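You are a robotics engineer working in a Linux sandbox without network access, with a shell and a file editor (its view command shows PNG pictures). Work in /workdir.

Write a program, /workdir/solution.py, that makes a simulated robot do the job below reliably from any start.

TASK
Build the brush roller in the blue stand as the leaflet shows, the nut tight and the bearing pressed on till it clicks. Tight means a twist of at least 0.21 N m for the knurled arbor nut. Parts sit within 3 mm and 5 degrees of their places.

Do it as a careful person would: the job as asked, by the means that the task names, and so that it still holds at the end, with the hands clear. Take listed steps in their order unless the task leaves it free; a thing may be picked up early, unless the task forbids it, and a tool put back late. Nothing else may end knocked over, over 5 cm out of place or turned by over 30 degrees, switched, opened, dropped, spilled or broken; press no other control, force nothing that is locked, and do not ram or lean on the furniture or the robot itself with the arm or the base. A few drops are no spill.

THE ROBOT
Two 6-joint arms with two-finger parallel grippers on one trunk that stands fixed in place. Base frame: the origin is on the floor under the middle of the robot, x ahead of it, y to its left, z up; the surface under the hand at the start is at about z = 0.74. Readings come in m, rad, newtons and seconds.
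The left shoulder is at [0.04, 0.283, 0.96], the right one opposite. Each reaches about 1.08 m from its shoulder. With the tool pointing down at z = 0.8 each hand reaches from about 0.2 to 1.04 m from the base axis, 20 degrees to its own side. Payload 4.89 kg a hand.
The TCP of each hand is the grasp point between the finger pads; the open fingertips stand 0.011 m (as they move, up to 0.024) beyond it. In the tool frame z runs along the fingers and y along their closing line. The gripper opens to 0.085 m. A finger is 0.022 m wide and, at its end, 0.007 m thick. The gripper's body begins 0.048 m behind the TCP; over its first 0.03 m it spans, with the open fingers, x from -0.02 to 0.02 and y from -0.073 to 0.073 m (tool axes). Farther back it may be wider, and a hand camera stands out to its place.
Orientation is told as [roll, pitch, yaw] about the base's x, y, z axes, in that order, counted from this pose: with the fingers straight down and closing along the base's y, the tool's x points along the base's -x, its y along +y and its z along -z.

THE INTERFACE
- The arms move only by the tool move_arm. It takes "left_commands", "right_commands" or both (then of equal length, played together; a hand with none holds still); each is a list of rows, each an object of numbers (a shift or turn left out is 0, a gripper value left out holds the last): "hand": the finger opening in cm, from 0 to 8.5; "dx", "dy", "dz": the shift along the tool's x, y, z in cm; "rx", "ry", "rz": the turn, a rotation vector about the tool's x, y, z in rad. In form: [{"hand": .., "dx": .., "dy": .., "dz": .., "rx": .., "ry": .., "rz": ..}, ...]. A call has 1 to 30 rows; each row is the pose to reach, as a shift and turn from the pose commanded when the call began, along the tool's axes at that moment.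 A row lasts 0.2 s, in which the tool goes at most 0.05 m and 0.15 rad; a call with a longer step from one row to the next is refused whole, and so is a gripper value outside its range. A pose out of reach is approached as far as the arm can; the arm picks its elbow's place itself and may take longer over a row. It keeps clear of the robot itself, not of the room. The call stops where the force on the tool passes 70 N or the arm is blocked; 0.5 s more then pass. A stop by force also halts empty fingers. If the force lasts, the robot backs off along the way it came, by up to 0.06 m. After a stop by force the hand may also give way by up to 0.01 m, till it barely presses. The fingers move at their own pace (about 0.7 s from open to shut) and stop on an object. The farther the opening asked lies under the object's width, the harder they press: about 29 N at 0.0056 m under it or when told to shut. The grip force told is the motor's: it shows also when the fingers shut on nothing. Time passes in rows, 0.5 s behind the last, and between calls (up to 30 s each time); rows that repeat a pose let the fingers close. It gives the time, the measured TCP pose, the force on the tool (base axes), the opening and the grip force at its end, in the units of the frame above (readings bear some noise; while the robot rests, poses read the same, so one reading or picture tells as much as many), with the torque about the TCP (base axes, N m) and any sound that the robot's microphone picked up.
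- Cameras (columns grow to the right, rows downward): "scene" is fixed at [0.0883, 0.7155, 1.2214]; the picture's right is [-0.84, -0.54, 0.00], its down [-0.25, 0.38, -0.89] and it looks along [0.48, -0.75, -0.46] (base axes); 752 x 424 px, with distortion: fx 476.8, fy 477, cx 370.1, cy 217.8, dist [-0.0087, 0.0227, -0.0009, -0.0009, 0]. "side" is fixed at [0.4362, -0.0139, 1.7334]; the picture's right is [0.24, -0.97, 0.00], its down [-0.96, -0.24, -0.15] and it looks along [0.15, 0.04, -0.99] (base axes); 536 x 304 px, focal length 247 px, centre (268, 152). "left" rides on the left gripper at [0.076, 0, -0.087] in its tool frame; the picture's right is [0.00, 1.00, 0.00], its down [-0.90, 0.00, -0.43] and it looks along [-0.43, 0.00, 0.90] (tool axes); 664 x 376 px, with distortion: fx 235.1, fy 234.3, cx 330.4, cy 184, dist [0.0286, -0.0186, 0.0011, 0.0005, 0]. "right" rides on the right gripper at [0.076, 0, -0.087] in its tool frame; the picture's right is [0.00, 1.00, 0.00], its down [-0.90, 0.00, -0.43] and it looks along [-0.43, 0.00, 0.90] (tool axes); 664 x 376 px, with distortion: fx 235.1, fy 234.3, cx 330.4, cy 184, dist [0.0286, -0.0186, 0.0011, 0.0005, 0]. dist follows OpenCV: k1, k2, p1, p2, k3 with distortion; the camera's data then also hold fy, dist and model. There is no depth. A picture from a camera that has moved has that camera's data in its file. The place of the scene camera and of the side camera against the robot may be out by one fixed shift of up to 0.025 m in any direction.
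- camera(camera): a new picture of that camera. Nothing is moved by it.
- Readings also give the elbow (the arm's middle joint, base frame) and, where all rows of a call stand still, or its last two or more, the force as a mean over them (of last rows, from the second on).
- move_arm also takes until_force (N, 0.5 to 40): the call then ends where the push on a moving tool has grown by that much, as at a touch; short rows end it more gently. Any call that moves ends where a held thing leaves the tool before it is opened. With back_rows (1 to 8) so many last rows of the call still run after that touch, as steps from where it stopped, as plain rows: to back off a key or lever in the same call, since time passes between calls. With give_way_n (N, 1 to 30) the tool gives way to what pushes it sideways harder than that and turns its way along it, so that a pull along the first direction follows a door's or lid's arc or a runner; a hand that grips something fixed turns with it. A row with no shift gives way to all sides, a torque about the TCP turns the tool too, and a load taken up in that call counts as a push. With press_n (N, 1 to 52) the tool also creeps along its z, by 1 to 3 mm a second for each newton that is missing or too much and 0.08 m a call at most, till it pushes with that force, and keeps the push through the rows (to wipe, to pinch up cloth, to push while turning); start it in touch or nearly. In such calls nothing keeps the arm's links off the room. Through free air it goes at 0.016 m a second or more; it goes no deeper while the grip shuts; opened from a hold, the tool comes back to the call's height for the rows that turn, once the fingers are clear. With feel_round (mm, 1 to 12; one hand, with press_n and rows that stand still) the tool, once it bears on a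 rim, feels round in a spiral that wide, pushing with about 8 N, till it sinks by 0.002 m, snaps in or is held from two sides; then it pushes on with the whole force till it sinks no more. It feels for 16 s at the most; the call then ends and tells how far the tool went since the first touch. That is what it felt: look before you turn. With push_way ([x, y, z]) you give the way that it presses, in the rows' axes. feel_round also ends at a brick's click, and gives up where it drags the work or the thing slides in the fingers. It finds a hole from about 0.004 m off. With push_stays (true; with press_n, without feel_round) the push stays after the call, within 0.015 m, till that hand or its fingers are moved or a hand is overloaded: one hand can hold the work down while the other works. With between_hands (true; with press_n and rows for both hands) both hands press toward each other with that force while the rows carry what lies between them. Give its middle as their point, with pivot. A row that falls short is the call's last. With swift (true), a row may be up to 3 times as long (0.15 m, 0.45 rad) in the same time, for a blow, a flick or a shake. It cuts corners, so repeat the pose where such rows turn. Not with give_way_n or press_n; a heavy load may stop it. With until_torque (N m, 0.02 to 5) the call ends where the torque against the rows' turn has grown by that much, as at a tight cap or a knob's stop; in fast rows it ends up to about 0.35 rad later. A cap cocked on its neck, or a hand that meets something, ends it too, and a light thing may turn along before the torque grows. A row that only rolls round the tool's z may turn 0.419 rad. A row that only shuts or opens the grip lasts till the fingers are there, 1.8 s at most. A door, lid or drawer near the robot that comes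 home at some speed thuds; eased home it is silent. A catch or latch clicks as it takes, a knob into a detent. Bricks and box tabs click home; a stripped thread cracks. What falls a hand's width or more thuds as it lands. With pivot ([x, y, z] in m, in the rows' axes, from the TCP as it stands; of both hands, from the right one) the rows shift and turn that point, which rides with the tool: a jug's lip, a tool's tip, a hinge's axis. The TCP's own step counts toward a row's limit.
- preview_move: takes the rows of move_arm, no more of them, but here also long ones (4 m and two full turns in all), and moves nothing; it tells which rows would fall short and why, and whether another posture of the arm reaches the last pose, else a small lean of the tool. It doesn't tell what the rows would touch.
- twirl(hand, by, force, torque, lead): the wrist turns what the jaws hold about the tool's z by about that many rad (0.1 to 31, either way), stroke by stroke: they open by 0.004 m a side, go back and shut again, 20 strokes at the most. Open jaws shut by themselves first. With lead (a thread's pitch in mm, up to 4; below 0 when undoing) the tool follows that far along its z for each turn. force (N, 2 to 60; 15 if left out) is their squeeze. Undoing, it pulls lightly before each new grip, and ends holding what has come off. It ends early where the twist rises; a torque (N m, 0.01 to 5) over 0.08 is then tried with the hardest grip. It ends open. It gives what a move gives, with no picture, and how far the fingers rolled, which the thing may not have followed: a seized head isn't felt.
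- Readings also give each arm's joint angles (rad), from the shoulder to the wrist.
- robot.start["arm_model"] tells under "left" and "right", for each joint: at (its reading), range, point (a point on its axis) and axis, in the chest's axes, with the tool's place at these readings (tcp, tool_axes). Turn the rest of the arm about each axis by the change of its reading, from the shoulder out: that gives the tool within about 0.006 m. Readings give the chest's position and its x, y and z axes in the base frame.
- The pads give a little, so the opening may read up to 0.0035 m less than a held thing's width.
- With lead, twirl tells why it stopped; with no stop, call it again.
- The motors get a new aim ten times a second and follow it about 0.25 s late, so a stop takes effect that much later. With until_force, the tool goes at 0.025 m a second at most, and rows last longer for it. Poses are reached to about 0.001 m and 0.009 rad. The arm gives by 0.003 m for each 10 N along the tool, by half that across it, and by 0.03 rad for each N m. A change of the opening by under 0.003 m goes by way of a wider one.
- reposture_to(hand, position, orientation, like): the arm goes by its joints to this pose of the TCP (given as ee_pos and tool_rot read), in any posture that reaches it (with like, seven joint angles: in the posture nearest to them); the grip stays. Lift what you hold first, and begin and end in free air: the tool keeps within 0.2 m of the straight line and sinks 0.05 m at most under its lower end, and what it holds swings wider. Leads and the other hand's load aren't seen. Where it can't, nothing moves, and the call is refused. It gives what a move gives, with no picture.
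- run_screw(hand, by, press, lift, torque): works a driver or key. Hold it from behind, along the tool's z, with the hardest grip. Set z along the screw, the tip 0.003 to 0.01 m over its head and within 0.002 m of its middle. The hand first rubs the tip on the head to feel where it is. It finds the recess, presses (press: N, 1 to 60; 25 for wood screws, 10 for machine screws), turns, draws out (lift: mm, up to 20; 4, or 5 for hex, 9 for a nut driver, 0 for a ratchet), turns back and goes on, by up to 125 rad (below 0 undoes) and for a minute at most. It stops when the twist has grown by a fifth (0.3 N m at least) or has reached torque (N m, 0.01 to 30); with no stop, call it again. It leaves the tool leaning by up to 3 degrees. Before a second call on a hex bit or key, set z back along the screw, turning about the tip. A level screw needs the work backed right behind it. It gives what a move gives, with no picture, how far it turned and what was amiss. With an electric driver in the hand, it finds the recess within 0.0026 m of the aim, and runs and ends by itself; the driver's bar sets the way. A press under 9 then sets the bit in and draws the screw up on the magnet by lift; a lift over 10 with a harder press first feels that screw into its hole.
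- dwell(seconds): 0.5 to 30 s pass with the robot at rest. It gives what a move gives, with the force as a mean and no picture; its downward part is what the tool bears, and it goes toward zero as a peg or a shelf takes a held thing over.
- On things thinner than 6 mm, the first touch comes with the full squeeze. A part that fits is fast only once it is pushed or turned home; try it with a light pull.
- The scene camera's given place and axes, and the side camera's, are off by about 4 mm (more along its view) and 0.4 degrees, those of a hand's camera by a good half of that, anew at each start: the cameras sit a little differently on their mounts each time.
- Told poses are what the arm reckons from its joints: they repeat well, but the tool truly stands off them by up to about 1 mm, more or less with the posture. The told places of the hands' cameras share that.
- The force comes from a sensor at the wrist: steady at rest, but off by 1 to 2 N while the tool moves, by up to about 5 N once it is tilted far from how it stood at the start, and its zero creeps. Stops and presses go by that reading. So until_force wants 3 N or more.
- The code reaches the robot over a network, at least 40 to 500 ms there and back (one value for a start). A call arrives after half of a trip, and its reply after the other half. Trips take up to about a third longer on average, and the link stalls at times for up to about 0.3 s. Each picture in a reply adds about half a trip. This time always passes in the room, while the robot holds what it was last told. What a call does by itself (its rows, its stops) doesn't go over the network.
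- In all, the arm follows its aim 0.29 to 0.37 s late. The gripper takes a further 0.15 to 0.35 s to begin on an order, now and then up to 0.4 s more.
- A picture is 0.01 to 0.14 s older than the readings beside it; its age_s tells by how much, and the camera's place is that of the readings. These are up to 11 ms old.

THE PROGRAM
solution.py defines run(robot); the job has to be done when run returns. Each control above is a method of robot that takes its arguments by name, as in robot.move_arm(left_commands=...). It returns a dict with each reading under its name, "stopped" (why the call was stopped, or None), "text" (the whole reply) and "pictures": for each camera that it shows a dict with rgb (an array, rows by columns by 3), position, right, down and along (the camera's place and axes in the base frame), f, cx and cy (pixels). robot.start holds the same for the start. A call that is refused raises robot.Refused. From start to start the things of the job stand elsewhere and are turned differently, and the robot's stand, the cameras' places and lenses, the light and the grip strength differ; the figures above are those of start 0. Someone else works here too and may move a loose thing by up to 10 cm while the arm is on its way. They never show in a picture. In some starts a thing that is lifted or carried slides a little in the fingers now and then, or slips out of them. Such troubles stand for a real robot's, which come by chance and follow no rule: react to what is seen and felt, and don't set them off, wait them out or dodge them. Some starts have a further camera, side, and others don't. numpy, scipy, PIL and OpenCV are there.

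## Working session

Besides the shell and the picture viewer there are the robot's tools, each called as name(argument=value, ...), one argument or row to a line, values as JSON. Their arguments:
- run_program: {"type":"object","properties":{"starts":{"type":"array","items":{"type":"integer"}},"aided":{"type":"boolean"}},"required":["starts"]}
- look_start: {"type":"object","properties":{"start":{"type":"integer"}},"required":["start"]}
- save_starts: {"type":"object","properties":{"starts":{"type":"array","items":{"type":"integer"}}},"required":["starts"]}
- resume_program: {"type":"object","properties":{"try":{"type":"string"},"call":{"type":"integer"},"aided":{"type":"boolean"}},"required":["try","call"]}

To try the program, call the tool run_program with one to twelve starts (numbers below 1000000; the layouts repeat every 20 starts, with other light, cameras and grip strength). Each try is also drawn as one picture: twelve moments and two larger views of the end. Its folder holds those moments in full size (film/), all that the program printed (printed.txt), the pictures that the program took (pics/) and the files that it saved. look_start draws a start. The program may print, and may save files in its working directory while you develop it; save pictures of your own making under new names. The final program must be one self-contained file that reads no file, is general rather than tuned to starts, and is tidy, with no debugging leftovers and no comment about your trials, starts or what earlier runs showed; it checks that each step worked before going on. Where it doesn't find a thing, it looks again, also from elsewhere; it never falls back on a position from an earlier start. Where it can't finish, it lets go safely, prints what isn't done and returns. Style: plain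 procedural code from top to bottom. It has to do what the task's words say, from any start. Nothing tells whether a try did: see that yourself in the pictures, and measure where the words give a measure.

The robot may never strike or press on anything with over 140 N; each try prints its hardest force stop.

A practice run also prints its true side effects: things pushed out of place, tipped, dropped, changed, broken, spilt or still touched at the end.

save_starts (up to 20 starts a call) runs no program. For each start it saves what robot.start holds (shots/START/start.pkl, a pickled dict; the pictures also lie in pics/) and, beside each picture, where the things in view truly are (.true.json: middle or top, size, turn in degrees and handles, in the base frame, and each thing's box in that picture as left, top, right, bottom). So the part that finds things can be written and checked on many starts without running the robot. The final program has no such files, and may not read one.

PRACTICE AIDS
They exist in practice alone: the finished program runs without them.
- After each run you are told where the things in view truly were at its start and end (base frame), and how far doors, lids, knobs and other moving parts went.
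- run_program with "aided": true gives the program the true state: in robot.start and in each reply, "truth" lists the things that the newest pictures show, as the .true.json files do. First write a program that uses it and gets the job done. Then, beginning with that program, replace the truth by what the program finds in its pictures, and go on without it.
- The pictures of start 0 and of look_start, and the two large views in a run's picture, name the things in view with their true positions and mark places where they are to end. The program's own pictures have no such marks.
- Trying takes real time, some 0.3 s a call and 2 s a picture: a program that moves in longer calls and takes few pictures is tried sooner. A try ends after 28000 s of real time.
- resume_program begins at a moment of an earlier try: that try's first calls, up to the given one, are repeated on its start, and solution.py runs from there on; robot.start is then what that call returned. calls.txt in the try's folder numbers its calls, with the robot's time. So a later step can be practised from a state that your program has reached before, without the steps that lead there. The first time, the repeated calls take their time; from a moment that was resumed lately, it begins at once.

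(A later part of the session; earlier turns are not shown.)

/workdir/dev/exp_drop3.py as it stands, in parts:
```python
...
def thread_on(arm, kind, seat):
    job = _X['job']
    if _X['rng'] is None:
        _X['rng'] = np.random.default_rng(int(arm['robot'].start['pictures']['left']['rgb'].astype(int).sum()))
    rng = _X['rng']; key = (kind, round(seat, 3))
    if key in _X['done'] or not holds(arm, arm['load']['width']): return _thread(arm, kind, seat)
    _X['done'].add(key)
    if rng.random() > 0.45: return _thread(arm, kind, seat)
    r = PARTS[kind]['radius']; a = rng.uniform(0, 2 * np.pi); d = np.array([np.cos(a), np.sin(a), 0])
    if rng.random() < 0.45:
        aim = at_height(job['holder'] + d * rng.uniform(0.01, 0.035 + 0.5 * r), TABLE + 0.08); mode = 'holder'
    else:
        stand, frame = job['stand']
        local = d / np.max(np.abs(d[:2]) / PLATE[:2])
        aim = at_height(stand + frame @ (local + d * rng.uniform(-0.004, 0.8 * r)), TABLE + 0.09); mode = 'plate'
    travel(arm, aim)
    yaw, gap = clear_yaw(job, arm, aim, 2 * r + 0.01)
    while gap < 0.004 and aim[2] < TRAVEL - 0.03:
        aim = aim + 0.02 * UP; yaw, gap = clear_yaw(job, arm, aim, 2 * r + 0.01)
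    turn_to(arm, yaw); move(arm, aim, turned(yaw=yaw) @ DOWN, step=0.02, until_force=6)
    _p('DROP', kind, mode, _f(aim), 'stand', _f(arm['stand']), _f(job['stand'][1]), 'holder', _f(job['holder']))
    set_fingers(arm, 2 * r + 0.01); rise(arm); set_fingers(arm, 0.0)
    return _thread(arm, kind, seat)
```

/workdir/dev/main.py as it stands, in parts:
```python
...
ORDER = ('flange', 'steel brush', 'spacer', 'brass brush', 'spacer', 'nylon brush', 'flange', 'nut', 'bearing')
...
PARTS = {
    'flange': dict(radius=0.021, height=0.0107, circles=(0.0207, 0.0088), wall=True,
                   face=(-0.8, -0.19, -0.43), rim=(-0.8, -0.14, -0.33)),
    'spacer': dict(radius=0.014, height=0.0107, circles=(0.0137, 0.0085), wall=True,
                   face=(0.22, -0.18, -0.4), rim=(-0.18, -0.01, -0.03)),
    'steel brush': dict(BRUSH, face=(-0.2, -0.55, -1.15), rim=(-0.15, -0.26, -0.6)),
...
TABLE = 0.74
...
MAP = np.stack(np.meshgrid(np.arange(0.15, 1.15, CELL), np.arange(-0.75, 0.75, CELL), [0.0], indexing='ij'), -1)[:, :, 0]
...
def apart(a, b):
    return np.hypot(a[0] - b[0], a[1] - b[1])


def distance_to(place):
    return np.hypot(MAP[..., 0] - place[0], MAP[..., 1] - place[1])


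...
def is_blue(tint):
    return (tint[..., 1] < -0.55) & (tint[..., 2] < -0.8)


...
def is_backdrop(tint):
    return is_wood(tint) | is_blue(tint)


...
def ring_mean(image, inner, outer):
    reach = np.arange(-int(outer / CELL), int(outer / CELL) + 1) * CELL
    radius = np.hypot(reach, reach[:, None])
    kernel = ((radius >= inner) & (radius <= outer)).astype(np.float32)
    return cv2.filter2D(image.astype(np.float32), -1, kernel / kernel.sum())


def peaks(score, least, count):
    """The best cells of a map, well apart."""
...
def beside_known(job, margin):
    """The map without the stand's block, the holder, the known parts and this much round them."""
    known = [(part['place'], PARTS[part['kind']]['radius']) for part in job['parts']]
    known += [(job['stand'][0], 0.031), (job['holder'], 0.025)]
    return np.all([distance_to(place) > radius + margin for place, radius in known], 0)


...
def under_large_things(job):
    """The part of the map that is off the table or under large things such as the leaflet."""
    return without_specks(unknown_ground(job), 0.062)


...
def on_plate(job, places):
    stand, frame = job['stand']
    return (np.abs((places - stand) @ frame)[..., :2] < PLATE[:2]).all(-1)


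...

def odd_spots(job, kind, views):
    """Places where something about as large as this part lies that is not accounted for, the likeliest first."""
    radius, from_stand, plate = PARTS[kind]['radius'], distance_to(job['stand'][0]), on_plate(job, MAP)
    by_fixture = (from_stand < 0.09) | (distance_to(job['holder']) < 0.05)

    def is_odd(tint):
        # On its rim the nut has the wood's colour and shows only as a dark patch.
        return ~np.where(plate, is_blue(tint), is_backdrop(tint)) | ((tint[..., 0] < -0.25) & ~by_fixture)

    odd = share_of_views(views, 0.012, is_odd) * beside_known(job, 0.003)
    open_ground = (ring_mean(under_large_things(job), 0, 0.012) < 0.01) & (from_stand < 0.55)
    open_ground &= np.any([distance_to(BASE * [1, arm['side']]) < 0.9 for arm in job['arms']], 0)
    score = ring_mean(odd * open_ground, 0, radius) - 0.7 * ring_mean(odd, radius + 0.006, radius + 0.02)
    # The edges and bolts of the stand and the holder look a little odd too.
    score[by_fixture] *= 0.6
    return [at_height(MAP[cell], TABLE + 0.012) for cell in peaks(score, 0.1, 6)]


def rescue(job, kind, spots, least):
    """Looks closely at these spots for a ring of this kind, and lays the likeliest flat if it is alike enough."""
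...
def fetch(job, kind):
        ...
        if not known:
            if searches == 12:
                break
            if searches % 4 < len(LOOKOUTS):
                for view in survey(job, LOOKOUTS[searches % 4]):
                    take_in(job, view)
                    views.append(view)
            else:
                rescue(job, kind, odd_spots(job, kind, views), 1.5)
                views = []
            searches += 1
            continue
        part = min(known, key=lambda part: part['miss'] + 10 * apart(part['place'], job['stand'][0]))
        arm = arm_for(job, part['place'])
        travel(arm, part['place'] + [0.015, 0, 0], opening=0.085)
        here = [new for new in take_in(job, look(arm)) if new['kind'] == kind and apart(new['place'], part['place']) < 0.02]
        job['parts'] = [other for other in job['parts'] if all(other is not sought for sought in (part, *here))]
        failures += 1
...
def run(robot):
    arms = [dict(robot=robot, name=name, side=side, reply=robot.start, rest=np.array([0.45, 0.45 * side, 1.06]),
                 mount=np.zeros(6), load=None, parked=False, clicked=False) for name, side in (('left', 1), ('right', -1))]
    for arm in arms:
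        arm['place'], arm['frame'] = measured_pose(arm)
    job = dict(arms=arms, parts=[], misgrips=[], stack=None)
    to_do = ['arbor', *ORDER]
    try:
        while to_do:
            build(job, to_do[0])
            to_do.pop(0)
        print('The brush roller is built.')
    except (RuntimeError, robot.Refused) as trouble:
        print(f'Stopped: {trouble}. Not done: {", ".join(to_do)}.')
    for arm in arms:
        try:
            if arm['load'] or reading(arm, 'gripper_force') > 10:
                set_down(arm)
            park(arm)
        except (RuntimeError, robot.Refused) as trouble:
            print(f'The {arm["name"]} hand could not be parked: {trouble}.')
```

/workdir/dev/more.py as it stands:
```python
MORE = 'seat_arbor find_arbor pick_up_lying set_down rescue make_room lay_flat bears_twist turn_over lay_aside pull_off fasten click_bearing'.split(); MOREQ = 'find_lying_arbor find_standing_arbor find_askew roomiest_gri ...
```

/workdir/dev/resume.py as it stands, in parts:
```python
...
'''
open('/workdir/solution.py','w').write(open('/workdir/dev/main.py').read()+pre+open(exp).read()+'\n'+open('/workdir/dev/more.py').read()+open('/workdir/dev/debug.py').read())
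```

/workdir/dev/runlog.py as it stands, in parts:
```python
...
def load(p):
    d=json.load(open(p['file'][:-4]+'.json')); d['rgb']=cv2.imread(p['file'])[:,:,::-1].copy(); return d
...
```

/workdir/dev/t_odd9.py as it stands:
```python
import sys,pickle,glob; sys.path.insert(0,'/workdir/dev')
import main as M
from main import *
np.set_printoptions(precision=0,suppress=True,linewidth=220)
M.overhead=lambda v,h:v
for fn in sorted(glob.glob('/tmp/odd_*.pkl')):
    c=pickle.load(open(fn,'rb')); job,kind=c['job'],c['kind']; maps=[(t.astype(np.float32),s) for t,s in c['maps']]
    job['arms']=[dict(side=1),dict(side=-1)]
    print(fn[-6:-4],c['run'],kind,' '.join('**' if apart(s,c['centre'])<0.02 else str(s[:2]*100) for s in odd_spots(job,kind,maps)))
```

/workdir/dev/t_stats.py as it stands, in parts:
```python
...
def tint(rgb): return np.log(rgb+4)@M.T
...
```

```bash
cd /workdir && cat > dev/t_odd12.py <<'EOF'
import sys,pickle,glob; sys.path.insert(0,'/workdir/dev')
from main import *
np.set_printoptions(precision=0,suppress=True,linewidth=220)
def share(maps,test): return sum(1.0*(test(t)&s) for t,s in maps)/np.maximum(sum(1*s for _,s in maps),1)
def hidden(job,eye):
    st=job['stand'][0]; top=job['stack']
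    out=np.zeros(MAP.shape[:2],bool)
    for z in np.linspace(TABLE+0.03,top,8):
        a=(z-TABLE-0.012)/(eye[2]-TABLE-0.012)
        P=MAP[...,:2]*(1-a)+a*eye[:2]
        out|=np.hypot(*(P-st[:2]).transpose(2,0,1))<0.033
    return out
for fn in sorted(glob.glob('/tmp/odd_*.pkl')):
    c=pickle.load(open(fn,'rb')); job,kind=c['job'],c['kind']; maps=[(t.astype(np.float32),s) for t,s in c['maps']]
    first=[(t.astype(np.float32),s) for t,s in c['first']]
    radius, from_stand, plate = PARTS[kind]['radius'], distance_to(job['stand'][0]), on_plate(job, MAP)
    near=(from_stand < 0.09) | (distance_to(job['holder']) < 0.05)
    clear=beside_known(job,0.02)&~near
    def is_odd(tint): return ~np.where(plate, is_blue(tint), is_backdrop(tint)) | (clear & (tint[...,0]<-0.25))
    now=share(maps,is_odd); vis=share([(t,s&~hidden(job,e)) for (t,s),e in zip(maps,c['eyes'])],is_odd)
    fx=cv2.dilate((plate|(distance_to(job['holder'])<0.036)).astype(np.uint8),np.ones((3,3)))>0
    before=cv2.dilate(share(first,is_odd),np.ones((3,3)))*fx
    large=under_large_things(job); bk=beside_known(job, 0.003)
    og=(ring_mean(large,0,0.012)<0.01)&(from_stand<0.55)&(np.hypot(MAP[...,0]-0.06,np.abs(MAP[...,1])-0.42)<0.9)
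    print(fn[-6:-4],c['run'],kind,c['centre'][:2]*1000)
    for name,odd,w in (('now',now,0.6),('sub',np.maximum(now-before,0),1),('vis',vis,0.6),('vissub',np.maximum(vis-before,0),1)):
        odd=odd*bk
        score = ring_mean(odd * og, 0, radius) - 0.7 * ring_mean(odd, radius + 0.006, radius + 0.02)
        score[near]*=w
        pk=peaks(score,0.05,20); r=[i for i,k in enumerate(pk) if apart(MAP[k],c['centre'])<0.016]
        print('    %-7s'%name,'rank',r[:1],' '.join(('*%.2f*'%score[k] if apart(MAP[k],c['centre'])<0.016 else '%.2f%s'%(score[k],MAP[k][:2]*100)) for k in pk[:5]))
EOF
time python3 dev/t_odd12.py
```

```text
00 022_start60 flange [578. 119.]
    now     rank [1] 0.34[58. 14.] *0.29* 0.23[64.  1.] 0.21[64. 10.] 0.20[64. 17.]
    sub     rank [0] *0.56* 0.22[60. 13.] 0.19[64. 13.] 0.17[64. 16.] 0.17[57. 10.]
    vis     rank [0] *0.34* 0.18[56.  5.] 0.16[56. 10.] 0.15[69. 18.] 0.14[56.  1.]
    vissub  rank [0] *0.57* 0.16[57. 10.] 0.15[60. 13.] 0.13[55. 13.] 0.12[60. 11.]
01 022_start60 flange [578. 119.]
    now     rank [1] 0.34[58. 14.] *0.29* 0.23[64.  1.] 0.21[64. 10.] 0.20[64. 17.]
    sub     rank [0] *0.57* 0.21[60. 13.] 0.19[64. 13.] 0.17[57. 10.] 0.16[64. 16.]
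    vis     rank [0] *0.35* 0.18[56.  5.] 0.15[69. 18.] 0.15[57. 10.] 0.15[68. 24.]
    vissub  rank [0] *0.58* 0.16[57. 10.] 0.15[60. 13.] 0.13[55. 13.] 0.12[60. 11.]
02 022_start61 spacer [665. 159.]
    now     rank [0] *0.42* 0.28[74. 23.] 0.24[74. 29.] 0.24[60. 11.] 0.22[60.  8.]
    sub     rank [0] *0.42* 0.31[67.  3.] 0.21[67. 19.] 0.18[67. 22.] 0.15[61.  4.]
    vis     rank [0] *0.49* 0.28[74. 23.] 0.27[70. 23.] 0.24[74. 29.] 0.24[60. 11.]
    vissub  rank [0] *0.43* 0.17[61.  4.] 0.16[74. 22.] 0.15[68.  3.] 0.13[73. 39.]
03 022_start61 spacer [665. 159.]
    now     rank [0] *0.42* 0.29[74. 23.] 0.24[74. 29.] 0.24[60. 11.] 0.22[68. 14.]
    sub     rank [0] *0.43* 0.33[67.  3.] *0.20* 0.20[67. 20.] 0.16[61.  4.]
    vis     rank [0] *0.49* 0.29[74. 23.] 0.27[70. 24.] 0.24[74. 29.] 0.24[60. 11.]
    vissub  rank [0] *0.43* 0.18[61.  4.] 0.17[74. 22.] 0.15[68.  3.] 0.13[73. 38.]
04 022_start64 spacer [796. 239.]
    now     rank [0] *0.89* 0.26[74. 13.] 0.26[70. 14.] 0.26[74. 19.] 0.25[60. -1.]
    sub     rank [0] *0.89* 0.29[67.  7.] 0.29[67. -7.] 0.17[74. 13.] 0.15[60. -1.]
    vis     rank [0] *0.89* 0.26[74. 13.] 0.26[70. 14.] 0.26[74. 19.] 0.25[69. -5.]
    vissub  rank [0] *0.89* 0.17[74. 13.] 0.16[67. -6.] 0.15[60. -1.] 0.15[60.  4.]
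05 022_start64 spacer [796. 239.]
    now     rank [0] *0.88* 0.27[70. 14.] 0.26[74. 13.] 0.26[74. 19.] 0.25[60.  1.]
    sub     rank [0] *0.88* 0.29[67. -7.] 0.29[67.  7.] 0.17[74. 13.] 0.15[60. -3.]
    vis     rank [0] *0.88* 0.27[70. 14.] 0.26[74. 13.] 0.26[74. 19.] 0.25[60.  1.]
    vissub  rank [0] *0.88* 0.17[74. 13.] 0.17[66. -6.] 0.15[60. -3.] 0.15[60.  4.]
06 022_start70 spacer [739.  80.]
    now     rank [0] *0.55* 0.26[61. -4.] 0.25[74. 13.] 0.24[60. -7.] 0.23[70.  9.]
    sub     rank [0] *0.68* 0.32[ 67. -13.] 0.21[67.  2.] 0.17[60. -2.] 0.15[86. 10.]
    vis     rank [0] *0.55* 0.26[61. -4.] 0.25[74. 13.] 0.24[61. -7.] 0.23[70.  9.]
    vissub  rank [0] *0.68* 0.17[60. -2.] 0.15[86. 10.] 0.14[60. -6.] 0.14[60. -9.]
07 022_start70 spacer [561. -92.]
    now     rank [0] *0.68* 0.28[74.  8.] 0.25[74. 13.] 0.25[60. -4.] 0.24[70.  9.]
    sub     rank [0] *0.68* 0.33[ 67. -12.] 0.21[74.  7.] 0.19[67.  2.] 0.17[60. -2.]
    vis     rank [0] *0.68* 0.28[74.  8.] 0.25[74. 13.] 0.25[60. -4.] 0.24[70.  9.]
    vissub  rank [0] *0.68* 0.21[74.  7.] 0.18[60. -2.] 0.15[ 61. -10.] 0.15[ 67. -11.]
08 022_start70 spacer [561. -92.]
    now     rank [0] *0.69* 0.28[74.  8.] 0.26[61. -4.] 0.25[74. 13.] 0.24[61. -7.]
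    sub     rank [0] *0.69* 0.34[ 67. -12.] 0.20[74.  7.] 0.19[67.  2.] 0.17[ 64. -12.]
    vis     rank [0] *0.69* 0.28[74.  8.] 0.26[61. -4.] 0.25[74. 13.] 0.25[61. -7.]
    vissub  rank [0] *0.69* 0.20[74.  7.] 0.16[60. -2.] 0.15[ 67. -11.] 0.15[ 61. -11.]
09 022_start71 spacer [544.  27.]
    now     rank [0] *0.50* 0.30[69. 13.] 0.28[64. 14.] 0.26[64. -4.] 0.25[55.  0.]
    sub     rank [0] *0.72* 0.32[63. -7.] 0.21[63.  7.] 0.18[ 64. -11.] 0.18[ 92. -24.]
    vis     rank [0] *0.51* 0.30[69. 13.] 0.28[64. 14.] 0.25[55.  0.] 0.25[69. 19.]
    vissub  rank [0] *0.72* 0.18[ 92. -24.] 0.17[64. 12.] 0.17[88. 29.] 0.16[93. 25.]
10 026_start64 nut [708. 237.]
    now     rank [0] *0.66* 0.21[73. 18.] 0.21[61. -0.] 0.20[74. 13.] 0.20[69. -5.]
    sub     rank [0] *0.66* 0.27[67.  8.] 0.24[67. -8.] 0.14[60. -4.] 0.14[68. 10.]
    vis     rank [0] *0.66* 0.21[61.  0.] 0.21[73. 18.] 0.20[74. 13.] 0.20[69. -5.]
    vissub  rank [0] *0.66* 0.14[60. -4.] 0.12[59. -1.] 0.12[59.  4.] 0.12[74. 13.]
11 026_start72 bearing [695. -47.]
    now     rank [0] *0.41* 0.24[73. 13.] 0.24[68.  0.] 0.22[74.  8.] 0.21[60. -5.]
    sub     rank [0] *0.51* 0.31[67.  2.] 0.26[ 67. -12.] 0.20[ 68. -16.] 0.18[70. -7.]
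    vis     rank [0] *0.41* 0.24[73. 13.] 0.23[74.  8.] 0.21[60. -5.] 0.20[ 69. -10.]
    vissub  rank [0] *0.51* 0.15[74.  8.] 0.14[70. -8.] 0.14[60. -1.] 0.13[60. -8.]
12 026_start77 nut [576. 102.]
    now     rank [0] *0.31* 0.24[64.  2.] 0.22[69. 19.] 0.21[56.  5.] 0.20[64.  8.]
    sub     rank [0] *0.29* 0.19[62. -3.] 0.16[67.  1.] 0.11[66.  8.] 0.11[ 91. -19.]
    vis     rank [0] *0.32* 0.22[69. 19.] 0.21[56.  5.] 0.18[64.  0.] 0.18[65. 19.]
    vissub  rank [0] *0.30* 0.11[ 91. -19.] 0.10[90. 27.] 0.10[56.  9.] 0.08[64. 10.]
13 026_start77 nut [576. 102.]
    now     rank [0] *0.44* 0.26[64.  0.] 0.23[69. 19.] 0.22[56.  5.] 0.21[65.  4.]
    sub     rank [0] *0.40* 0.21[64. -3.] 0.15[66.  3.] 0.13[63. 12.] 0.13[67.  0.]
    vis     rank [0] *0.46* 0.23[69. 19.] 0.22[56.  5.] 0.20[64.  0.] 0.18[69. 24.]
    vissub  rank [0] *0.41* 0.11[69. 17.] 0.10[64. 10.] 0.08[62. 12.] 0.07[63. -2.]
14 026_start73 flange [698.  58.]
    now     rank [0] *0.50* 0.28[68. 14.] 0.22[66. 16.] 0.22[68. 23.] 0.21[63. 15.]
    sub     rank [0] *0.55* 0.30[66. 17.] 0.23[72.  5.] 0.23[69.  8.] 0.19[70. 12.]
    vis     rank [0] *0.54* 0.20[72.  4.] 0.17[69.  8.] 0.16[61. 10.] 0.14[70. 24.]
    vissub  rank [0] *0.58* 0.24[72.  4.] 0.21[69.  8.] 0.13[72.  8.] 0.11[70.  3.]
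15 026_start74 bearing [710. 194.]
    now     rank [0] *0.68* 0.22[68. 15.] 0.22[68. 23.] 0.21[60. 11.] 0.20[69.  5.]
    sub     rank [0] *0.71* 0.30[67. 18.] 0.24[67.  2.] 0.24[67. 23.] 0.20[67. 25.]
    vis     rank [0] *0.73* 0.21[60. 11.] 0.20[74. 23.] 0.19[69.  5.] 0.18[60.  8.]
    vissub  rank [0] *0.76* 0.15[60. 13.] 0.14[60.  7.] 0.12[60.  5.] 0.12[60. 11.]
16 026_start76 bearing [673.  72.]
    now     rank [0] *0.47* *0.33* 0.23[74. 14.] 0.21[69. -5.] 0.21[69. 14.]
    sub     rank [0] *0.73* 0.26[67. -7.] 0.21[70. -2.] 0.17[67. 10.] 0.16[74. 12.]
    vis     rank [0] *0.47* 0.23[73. 13.] 0.21[61. -0.] 0.20[73. 18.] 0.19[69.  5.]
    vissub  rank [0] *0.77* 0.14[73. 13.] 0.11[65.  6.] 0.10[67. -7.] 0.09[61.  6.]
17 026_start78 spacer [645. 282.]
    now     rank [0] *0.38* 0.28[69. 23.] 0.26[65. 23.] 0.25[64. 11.] 0.23[64.  6.]
    sub     rank [0] *0.31* 0.28[63. 17.] 0.20[64. 22.] 0.18[68. 30.] 0.18[60. 17.]
    vis     rank [0] *0.38* 0.28[69. 23.] 0.27[65. 24.] 0.23[64.  5.] 0.21[69. 29.]
    vissub  rank [0] *0.31* 0.18[68. 30.] 0.16[ 88. -11.] 0.15[ 90. -13.] 0.15[56. 15.]
18 026_start61 spacer [663. 160.]
    now     rank [0] *0.42* 0.28[74. 23.] 0.25[60. 11.] 0.23[74. 29.] 0.22[68. 14.]
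    sub     rank [0] *0.43* 0.30[67.  3.] 0.20[67. 21.] *0.19* 0.17[65.  3.]
    vis     rank [0] *0.49* 0.28[74. 23.] 0.26[70. 23.] 0.25[60. 11.] 0.23[74. 29.]
    vissub  rank [0] *0.44* 0.17[74. 22.] 0.15[61.  4.] 0.14[73. 38.] 0.14[68.  3.]
19 030_start79 nut [450. 450.]
    now     rank [0] *0.62* 0.25[69. 28.] 0.24[64. 18.] 0.23[63. 20.] 0.22[64. 28.]
    sub     rank [0] *0.62* 0.30[63. 23.] 0.17[68. 27.] 0.16[60. 22.] 0.14[62.  9.]
    vis     rank [0] *0.62* 0.26[69. 28.] 0.23[64. 29.] 0.19[56. 16.] 0.19[64. 33.]
    vissub  rank [0] *0.62* 0.18[68. 27.] 0.12[55. 18.] 0.11[46. 42.] 0.11[55. 15.]
20 030_start79 nut [450. 450.]
    now     rank [0] *0.62* 0.25[64. 18.] 0.25[69. 28.] 0.23[63. 21.] 0.22[64. 29.]
    sub     rank [0] *0.62* 0.31[63. 23.] 0.16[60. 22.] 0.15[68. 28.] 0.14[62.  9.]
    vis     rank [0] *0.62* 0.25[69. 28.] 0.22[64. 29.] 0.20[56. 15.] 0.18[64. 33.]
    vissub  rank [0] *0.62* 0.16[68. 28.] 0.12[55. 15.] 0.12[55. 18.] 0.11[46. 42.]
21 031_start79 nut [543. 196.]
    now     rank [0] *0.33* 0.25[69. 28.] 0.23[64. 20.] 0.22[64. 28.] 0.22[65. 16.]
    sub     rank [0] *0.40* 0.22[63. 22.] 0.17[66. 13.] 0.14[66.  9.] 0.14[69. 27.]
    vis     rank [0] *0.34* 0.25[69. 28.] 0.22[64. 29.] 0.19[56. 15.] 0.18[64. 33.]
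    vissub  rank [0] *0.41* 0.15[68. 28.] 0.11[55. 14.] 0.10[55. 17.] 0.09[55. 11.]
22 031_start79 nut [543. 196.]
    now     rank [0] *0.33* 0.25[65. 16.] 0.23[69. 28.] 0.22[64. 12.] 0.22[64. 18.]
    sub     rank [0] *0.40* 0.27[66. 12.] 0.25[66.  9.] 0.23[66. 15.] 0.23[63. 22.]
    vis     rank [0] *0.34* 0.23[69. 28.] 0.22[64. 29.] 0.19[56. 15.] 0.18[64. 33.]
    vissub  rank [0] *0.41* 0.11[55. 14.] 0.11[68. 28.] 0.10[55. 11.] 0.10[63. 22.]
23 031_start72 nut [682.  19.]
    now     rank [0] *0.34* 0.32[ 67. -14.] 0.23[69. -8.] 0.22[ 66. -10.] 0.20[61. -5.]
    sub     rank [1] 0.45[ 66. -13.] *0.38* 0.24[ 68. -15.] 0.21[69. -7.] 0.20[ 69. -13.]
    vis     rank [0] *0.34* 0.20[61. -5.] 0.19[ 61. -10.] 0.19[74.  8.] 0.19[ 69. -10.]
    vissub  rank [0] *0.33* 0.15[69.  4.] 0.13[60. -1.] 0.12[60. -9.] 0.10[73.  8.]
24 031_start72 nut [682.  19.]
    now     rank [0] *0.34* 0.31[ 67. -14.] 0.23[69. -8.] 0.22[ 66. -10.] 0.19[74.  8.]
    sub     rank [1] 0.45[ 66. -13.] *0.38* 0.24[ 67. -15.] 0.22[69. -7.] 0.21[ 69. -13.]
    vis     rank [0] *0.34* 0.19[ 69. -10.] 0.19[61. -5.] 0.19[ 61. -10.] 0.19[74.  8.]
    vissub  rank [0] *0.33* 0.14[69.  4.] 0.12[60. -9.] 0.12[60. -0.] 0.11[69. -7.]
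real	0m40.225s
user	0m39.780s
sys	0m0.540s
```

```bash
cd /workdir && sed -n '647,760p' runs/031_start79/log.txt | grep "take_in\|odd_spots\|unlikeness" | cut -c1-200; echo; sed -n '903,1140p' runs/031_start72/log.txt | grep "take_in\|odd_spots\|unlikeness\|grip_part\|fit " | cut -c1-200
```

```text
 563.8      take_in () -> (nut[541.3 194.7 754. ]2.8)
 576.2        take_in () -> (bearing[593.   16.3 750. ]0.8 bearing[541.3 196.  750. ]3.2)
 592.4        take_in () -> (bearing[594.3  16.  750. ]0.6 bearing[540.7 204.7 750. ]5.1)
 592.4        take_in () -> ()
 592.4        take_in () -> (bearing[594.   16.7 750. ]0.4 nut[542. 194. 754.]3.4)
 592.4        take_in () -> ()
 599.0        take_in () -> (bearing[593.3  16.7 750. ]1.2 bearing[541.  195.7 750. ]3.8)
 621.9        take_in () -> (bearing[593.3  15.  750. ]2.1)
 621.9        take_in () -> ()
 621.9        take_in () -> (bearing[594.3  16.3 750. ]0.1 nut[541.7 201.  754. ]3.2)
 621.9        take_in () -> (bearing[593.3  17.3 750. ]0.3 bearing[543.3 199.  750. ]3.4)
 621.9        take_in () -> ()
 621.9        take_in () -> ()
 651.5        take_in () -> ()
 651.5        take_in () -> ()
 651.5        take_in () -> (bearing[594.   15.7 750. ]1.2 bearing[537.  202.7 750. ]5.4)
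 651.5        take_in () -> (bearing[592.7  16.  750. ]0.3 bearing[538.  199.7 750. ]4.4)
 651.5        take_in () -> ()
 651.5        take_in () -> ()
 651.5        odd_spots (nut (. . . . . . . . . . . . . . . .)) -> ([686. 280. 752.] [638. 182. 752.] [626. 204. 752.] [642. 284. 752.] [554. 168. 752.] [644. 156. 752.])

 950.0      take_in () -> ()
 954.7        fit ((.) tip) -> ([650.2 -50.3 758. ] R[0. 0. 0.] 4.724)
 954.7        fit ((.) nut) -> ([650.2 -49.7 926.2] R[0. 0. 0.] 2.89)
 954.7        fit ((.) nut) -> ([650.2 -49.7 941. ] R[0. 0. 0.] 1.866)
 956.3        fit ((.) tip) -> ([650.3 -50.2 758. ] R[0. 0. 0.] 4.767)
 956.3        fit ((.) nut) -> ([650.2 -49.7 915.4] R[0. 0. 0.] 3.156)
 956.3        fit ((.) nut) -> ([650.2 -49.7 926.1] R[0. 0. 0.] 2.866)
 968.6        take_in () -> (bearing[ 505.  -124.7  750. ]0.1)
 968.6        take_in () -> ()
 968.6        take_in () -> (bearing[ 504.  -127.7  750. ]0.5)
 968.6        take_in () -> (nut[680.7  18.7 754. ]3.7)
 975.4        take_in () -> (nut[683.3  23.  754. ]2.6)
 977.8        grip_part (left nut[683.3  23.  754. ]2.6)
 988.6          fit ((.) nut) -> ([681.1  14.9 754. ] R[0. 0. 0.] 4.833)
 988.6        grip_part -> False
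 994.3        take_in () -> (bearing[682.3  22.3 750. ]3.3)
1017.6        take_in () -> (bearing[ 504.3 -124.7  750. ]2.0)
1017.6        take_in () -> (bearing[682.   25.3 750. ]2.8)
1017.6        take_in () -> (bearing[ 504.  -125.3  750. ]0.4)
1017.6        take_in () -> (bearing[ 504.  -126.7  750. ]1.3)
1017.6        take_in () -> ()
1017.6        take_in () -> (bearing[676.  35. 750.]8.5)
1046.8        take_in () -> ()
1046.8        take_in () -> ()
1046.8        take_in () -> ()
1046.8        take_in () -> (bearing[686.3  18.  750. ]4.0)
1046.8        take_in () -> ()
1046.8        take_in () -> (bearing[ 493.  -110.7  750. ]4.0)
1046.8        odd_spots (nut (. . . . . . . . . . . . . . . .)) -> ([ 510. -130.  752.] [688. -16. 752.] [666.  -4. 752.] [606. -48. 752.] [736.  82. 752.] [736. 136. 752.])
1133.3        take_in () -> (bearing[ 471.3 -450.   750. ]2.3)
1146.9        take_in () -> (bearing[ 471.3 -450.7  750. ]0.7)
1146.9        take_in () -> ()
1146.9        take_in () -> ()
1146.9        take_in () -> (nut[681.   18.7 754. ]3.3)
1154.0        take_in () -> (nut[683.   23.7 754. ]2.2)
1156.5        grip_part (left nut[683.   23.7 754. ]2.2)
1167.3          fit ((.) nut) -> ([681.4  15.1 754. ] R[0. 0. 0.] 5.116)
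1167.3        grip_part -> False
1173.0        take_in () -> (bearing[682.7  22.3 750. ]3.4)
1196.5        take_in () -> ()
1196.5        take_in () -> ()
1196.5        take_in () -> ()
1196.5        take_in () -> ()
1196.5        take_in () -> ()
1196.5        take_in () -> ()
1226.8        take_in () -> (bearing[ 472.  -450.3  750. ]0.3)
1226.8        take_in () -> ()
1226.8        take_in () -> ()
1226.8        take_in () -> (bearing[683.   20.3 750. ]3.5)
1226.8        take_in () -> ()
1226.8        take_in () -> ()
1226.8        odd_spots (nut (. . . . . . . . . . . . . . . .)) -> ([686. -14. 752.] [ 472. -436.  752.] [604. -46. 752.] [736.  82. 752.] [664.  -2. 752.] [736. 136. 752.])
```

```bash
cd /workdir && python3 - <<'EOF'
s=open('dev/main.py').read()
def rep(a,b):
    global s
    assert s.count(a)==1,a
    s=s.replace(a,b)
rep("""    by_fixture = (from_stand < 0.09) | (distance_to(job['holder']) < 0.05)

""","""    by_fixture = (from_stand < 0.09) | (distance_to(job['holder']) < 0.05)
    unshaded = beside_known(job, 0.02) & ~by_fixture

""")
rep("((tint[..., 0] < -0.25) & ~by_fixture)","((tint[..., 0] < -0.25) & unshaded)")
rep('''def odd_spots(job''','''def forget_surplus(job):
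    """A tilted ring may pass for another kind: keeps the likeliest of each kind, as many as are still to go on."""
    listed, job['parts'] = sorted(job['parts'], key=lambda part: part['miss']), []
    for part in listed:
        if [other['kind'] for other in job['parts']].count(part['kind']) < job['to_do'].count(part['kind']):
            job['parts'].append(part)


def odd_spots(job''')
rep("""                rescue(job, kind, odd_spots(job, kind, views), 1.5)
""","""                forget_surplus(job)
                rescue(job, kind, odd_spots(job, kind, views), 1.5)
""")
rep("""    job = dict(arms=arms, parts=[], misgrips=[], stack=None)
    to_do = ['arbor', *ORDER]
""","""    to_do = ['arbor', *ORDER]
    job = dict(arms=arms, to_do=to_do, parts=[], misgrips=[], stack=None)
""")
open('dev/main.py','w').write(s)
EOF
python3 dev/t_odd9.py | cut -c1-120; grep -n "^def fetch" -A34 dev/main.py
```

```text
00 022_start60 flange ** ** [64.  1.] [64. 10.] [64. 17.] [55.  5.]
01 022_start60 flange ** ** [64.  1.] [64. 10.] [64. 17.] [56.  5.]
02 022_start61 spacer ** [74. 23.] [74. 29.] [60. 11.] [60.  8.] [68. 14.]
03 022_start61 spacer ** [74. 23.] [74. 29.] [60. 11.] [68. 14.] [69.  5.]
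04 022_start64 spacer ** [74. 13.] [70. 14.] [74. 19.] [60. -1.] [60.  1.]
05 022_start64 spacer ** [70. 14.] [74. 13.] [74. 19.] [60.  1.] [60. -2.]
06 022_start70 spacer ** [61. -4.] [74. 13.] [60. -7.] [70.  9.] [68. -0.]
07 022_start70 spacer ** [74.  8.] [74. 13.] [60. -4.] [70.  9.] [60. -7.]
08 022_start70 spacer ** [74.  8.] [61. -4.] [74. 13.] [61. -7.] [70.  9.]
09 022_start71 spacer ** [69. 13.] [64. 14.] [64. -4.] [55.  0.] [69. 19.]
10 026_start64 nut ** [73. 18.] [61. -0.] [74. 13.] [69. -5.] [67.  5.]
11 026_start72 bearing ** [73. 13.] [68.  0.] [74.  8.] [60. -5.] [ 68. -16.]
12 026_start77 nut ** [64.  2.] [69. 19.] [56.  5.] [64.  8.] [65.  4.]
13 026_start77 nut ** [64.  0.] [69. 19.] [56.  5.] [65.  4.] [61.  0.]
14 026_start73 flange ** [68. 14.] [66. 16.] [68. 23.] [63. 15.] [68.  5.]
15 026_start74 bearing ** [68. 15.] [68. 23.] [60. 11.] [69.  5.] [74. 23.]
16 026_start76 bearing ** ** [74. 14.] [69. -5.] [69. 14.] [73. 18.]
17 026_start78 spacer ** [69. 23.] [65. 23.] [64. 11.] [64.  6.] [64. 15.]
18 026_start61 spacer ** [74. 23.] [60. 11.] [74. 29.] [68. 14.] [69.  5.]
19 030_start79 nut ** [69. 28.] [64. 18.] [63. 20.] [64. 28.] [60. 20.]
20 030_start79 nut ** [64. 18.] [69. 28.] [63. 21.] [64. 29.] [60. 20.]
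21 031_start79 nut ** [69. 28.] [64. 20.] [64. 28.] [65. 16.] [64. 10.]
22 031_start79 nut ** [65. 16.] [69. 28.] [64. 12.] [64. 18.] [64. 28.]
23 031_start72 nut ** [ 67. -14.] [69. -8.] [ 66. -10.] [61. -5.] [74.  8.]
24 031_start72 nut ** [ 67. -14.] [69. -8.] [ 66. -10.] [74.  8.] [61. -5.]
1016:def fetch(job, kind):
1017-    """Finds a loose part of this kind and returns the arm that has lifted it."""
1018-    views, searches, failures = [], 0, 0
1019-    while failures < 14:
1020-        known = [part for part in job['parts'] if part['kind'] == kind]
1021-        if not known:
1022-            if searches == 12:
1023-                break
1024-            if searches % 4 < len(LOOKOUTS):
1025-                for view in survey(job, LOOKOUTS[searches % 4]):
1026-                    take_in(job, view)
1027-                    views.append(view)
1028-            else:
1029-                forget_surplus(job)
1030-                rescue(job, kind, odd_spots(job, kind, views), 1.5)
1031-                views = []
1032-            searches += 1
1033-            continue
1034-        part = min(known, key=lambda part: part['miss'] + 10 * apart(part['place'], job['stand'][0]))
1035-        arm = arm_for(job, part['place'])
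1036-        travel(arm, part['place'] + [0.015, 0, 0], opening=0.085)
1037-        here = [new for new in take_in(job, look(arm)) if new['kind'] == kind and apart(new['place'], part['place']) < 0.02]
1038-        job['parts'] = [other for other in job['parts'] if all(other is not sought for sought in (part, *here))]
1039-        failures += 1
1040-        if here:
1041-            move(arm, within_reach(arm, at_height(here[0]['place'], TRAVEL)), hold=0)
1042-            if grip_part(job, arm, here[0]):
1043-                return arm
1044-            job['parts'].append(here[0])
1045-            if failures % 3 == 0:
1046-                rescue(job, kind, [here[0]['place']], 0.5)
1047-    raise RuntimeError(f'the {kind} could not be picked up')
1048-
1049-
1050-def arbor_top(arm, view):
```

```bash
cd /workdir && python3 - <<'EOF'
s=open('dev/main.py').read()
def rep(a,b):
    global s
    assert s.count(a)==1,a
    s=s.replace(a,b)
rep("""    views, searches, failures = [], 0, 0
    while failures < 14:
""","""    views, searches, visits, failed_grips = [], 0, 0, 0
    while visits < 16:
""")
rep("        failures += 1\n","        visits += 1\n")
rep("""            if failures % 3 == 0:
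""","""            failed_grips += 1
            if failed_grips % 2 == 0:
""")
open('dev/main.py','w').write(s)
EOF
sed -e 's/if rng.random() > 0.45: return/if rng.random() > (0.9 if kind in ("nut", "bearing") else 0.2): return/' dev/exp_drop3.py > dev/exp_drop4.py
cat dev/main.py dev/exp_drop4.py dev/more.py dev/debug.py > solution.py; python3 -m py_compile solution.py
```

```text
(no output)
```

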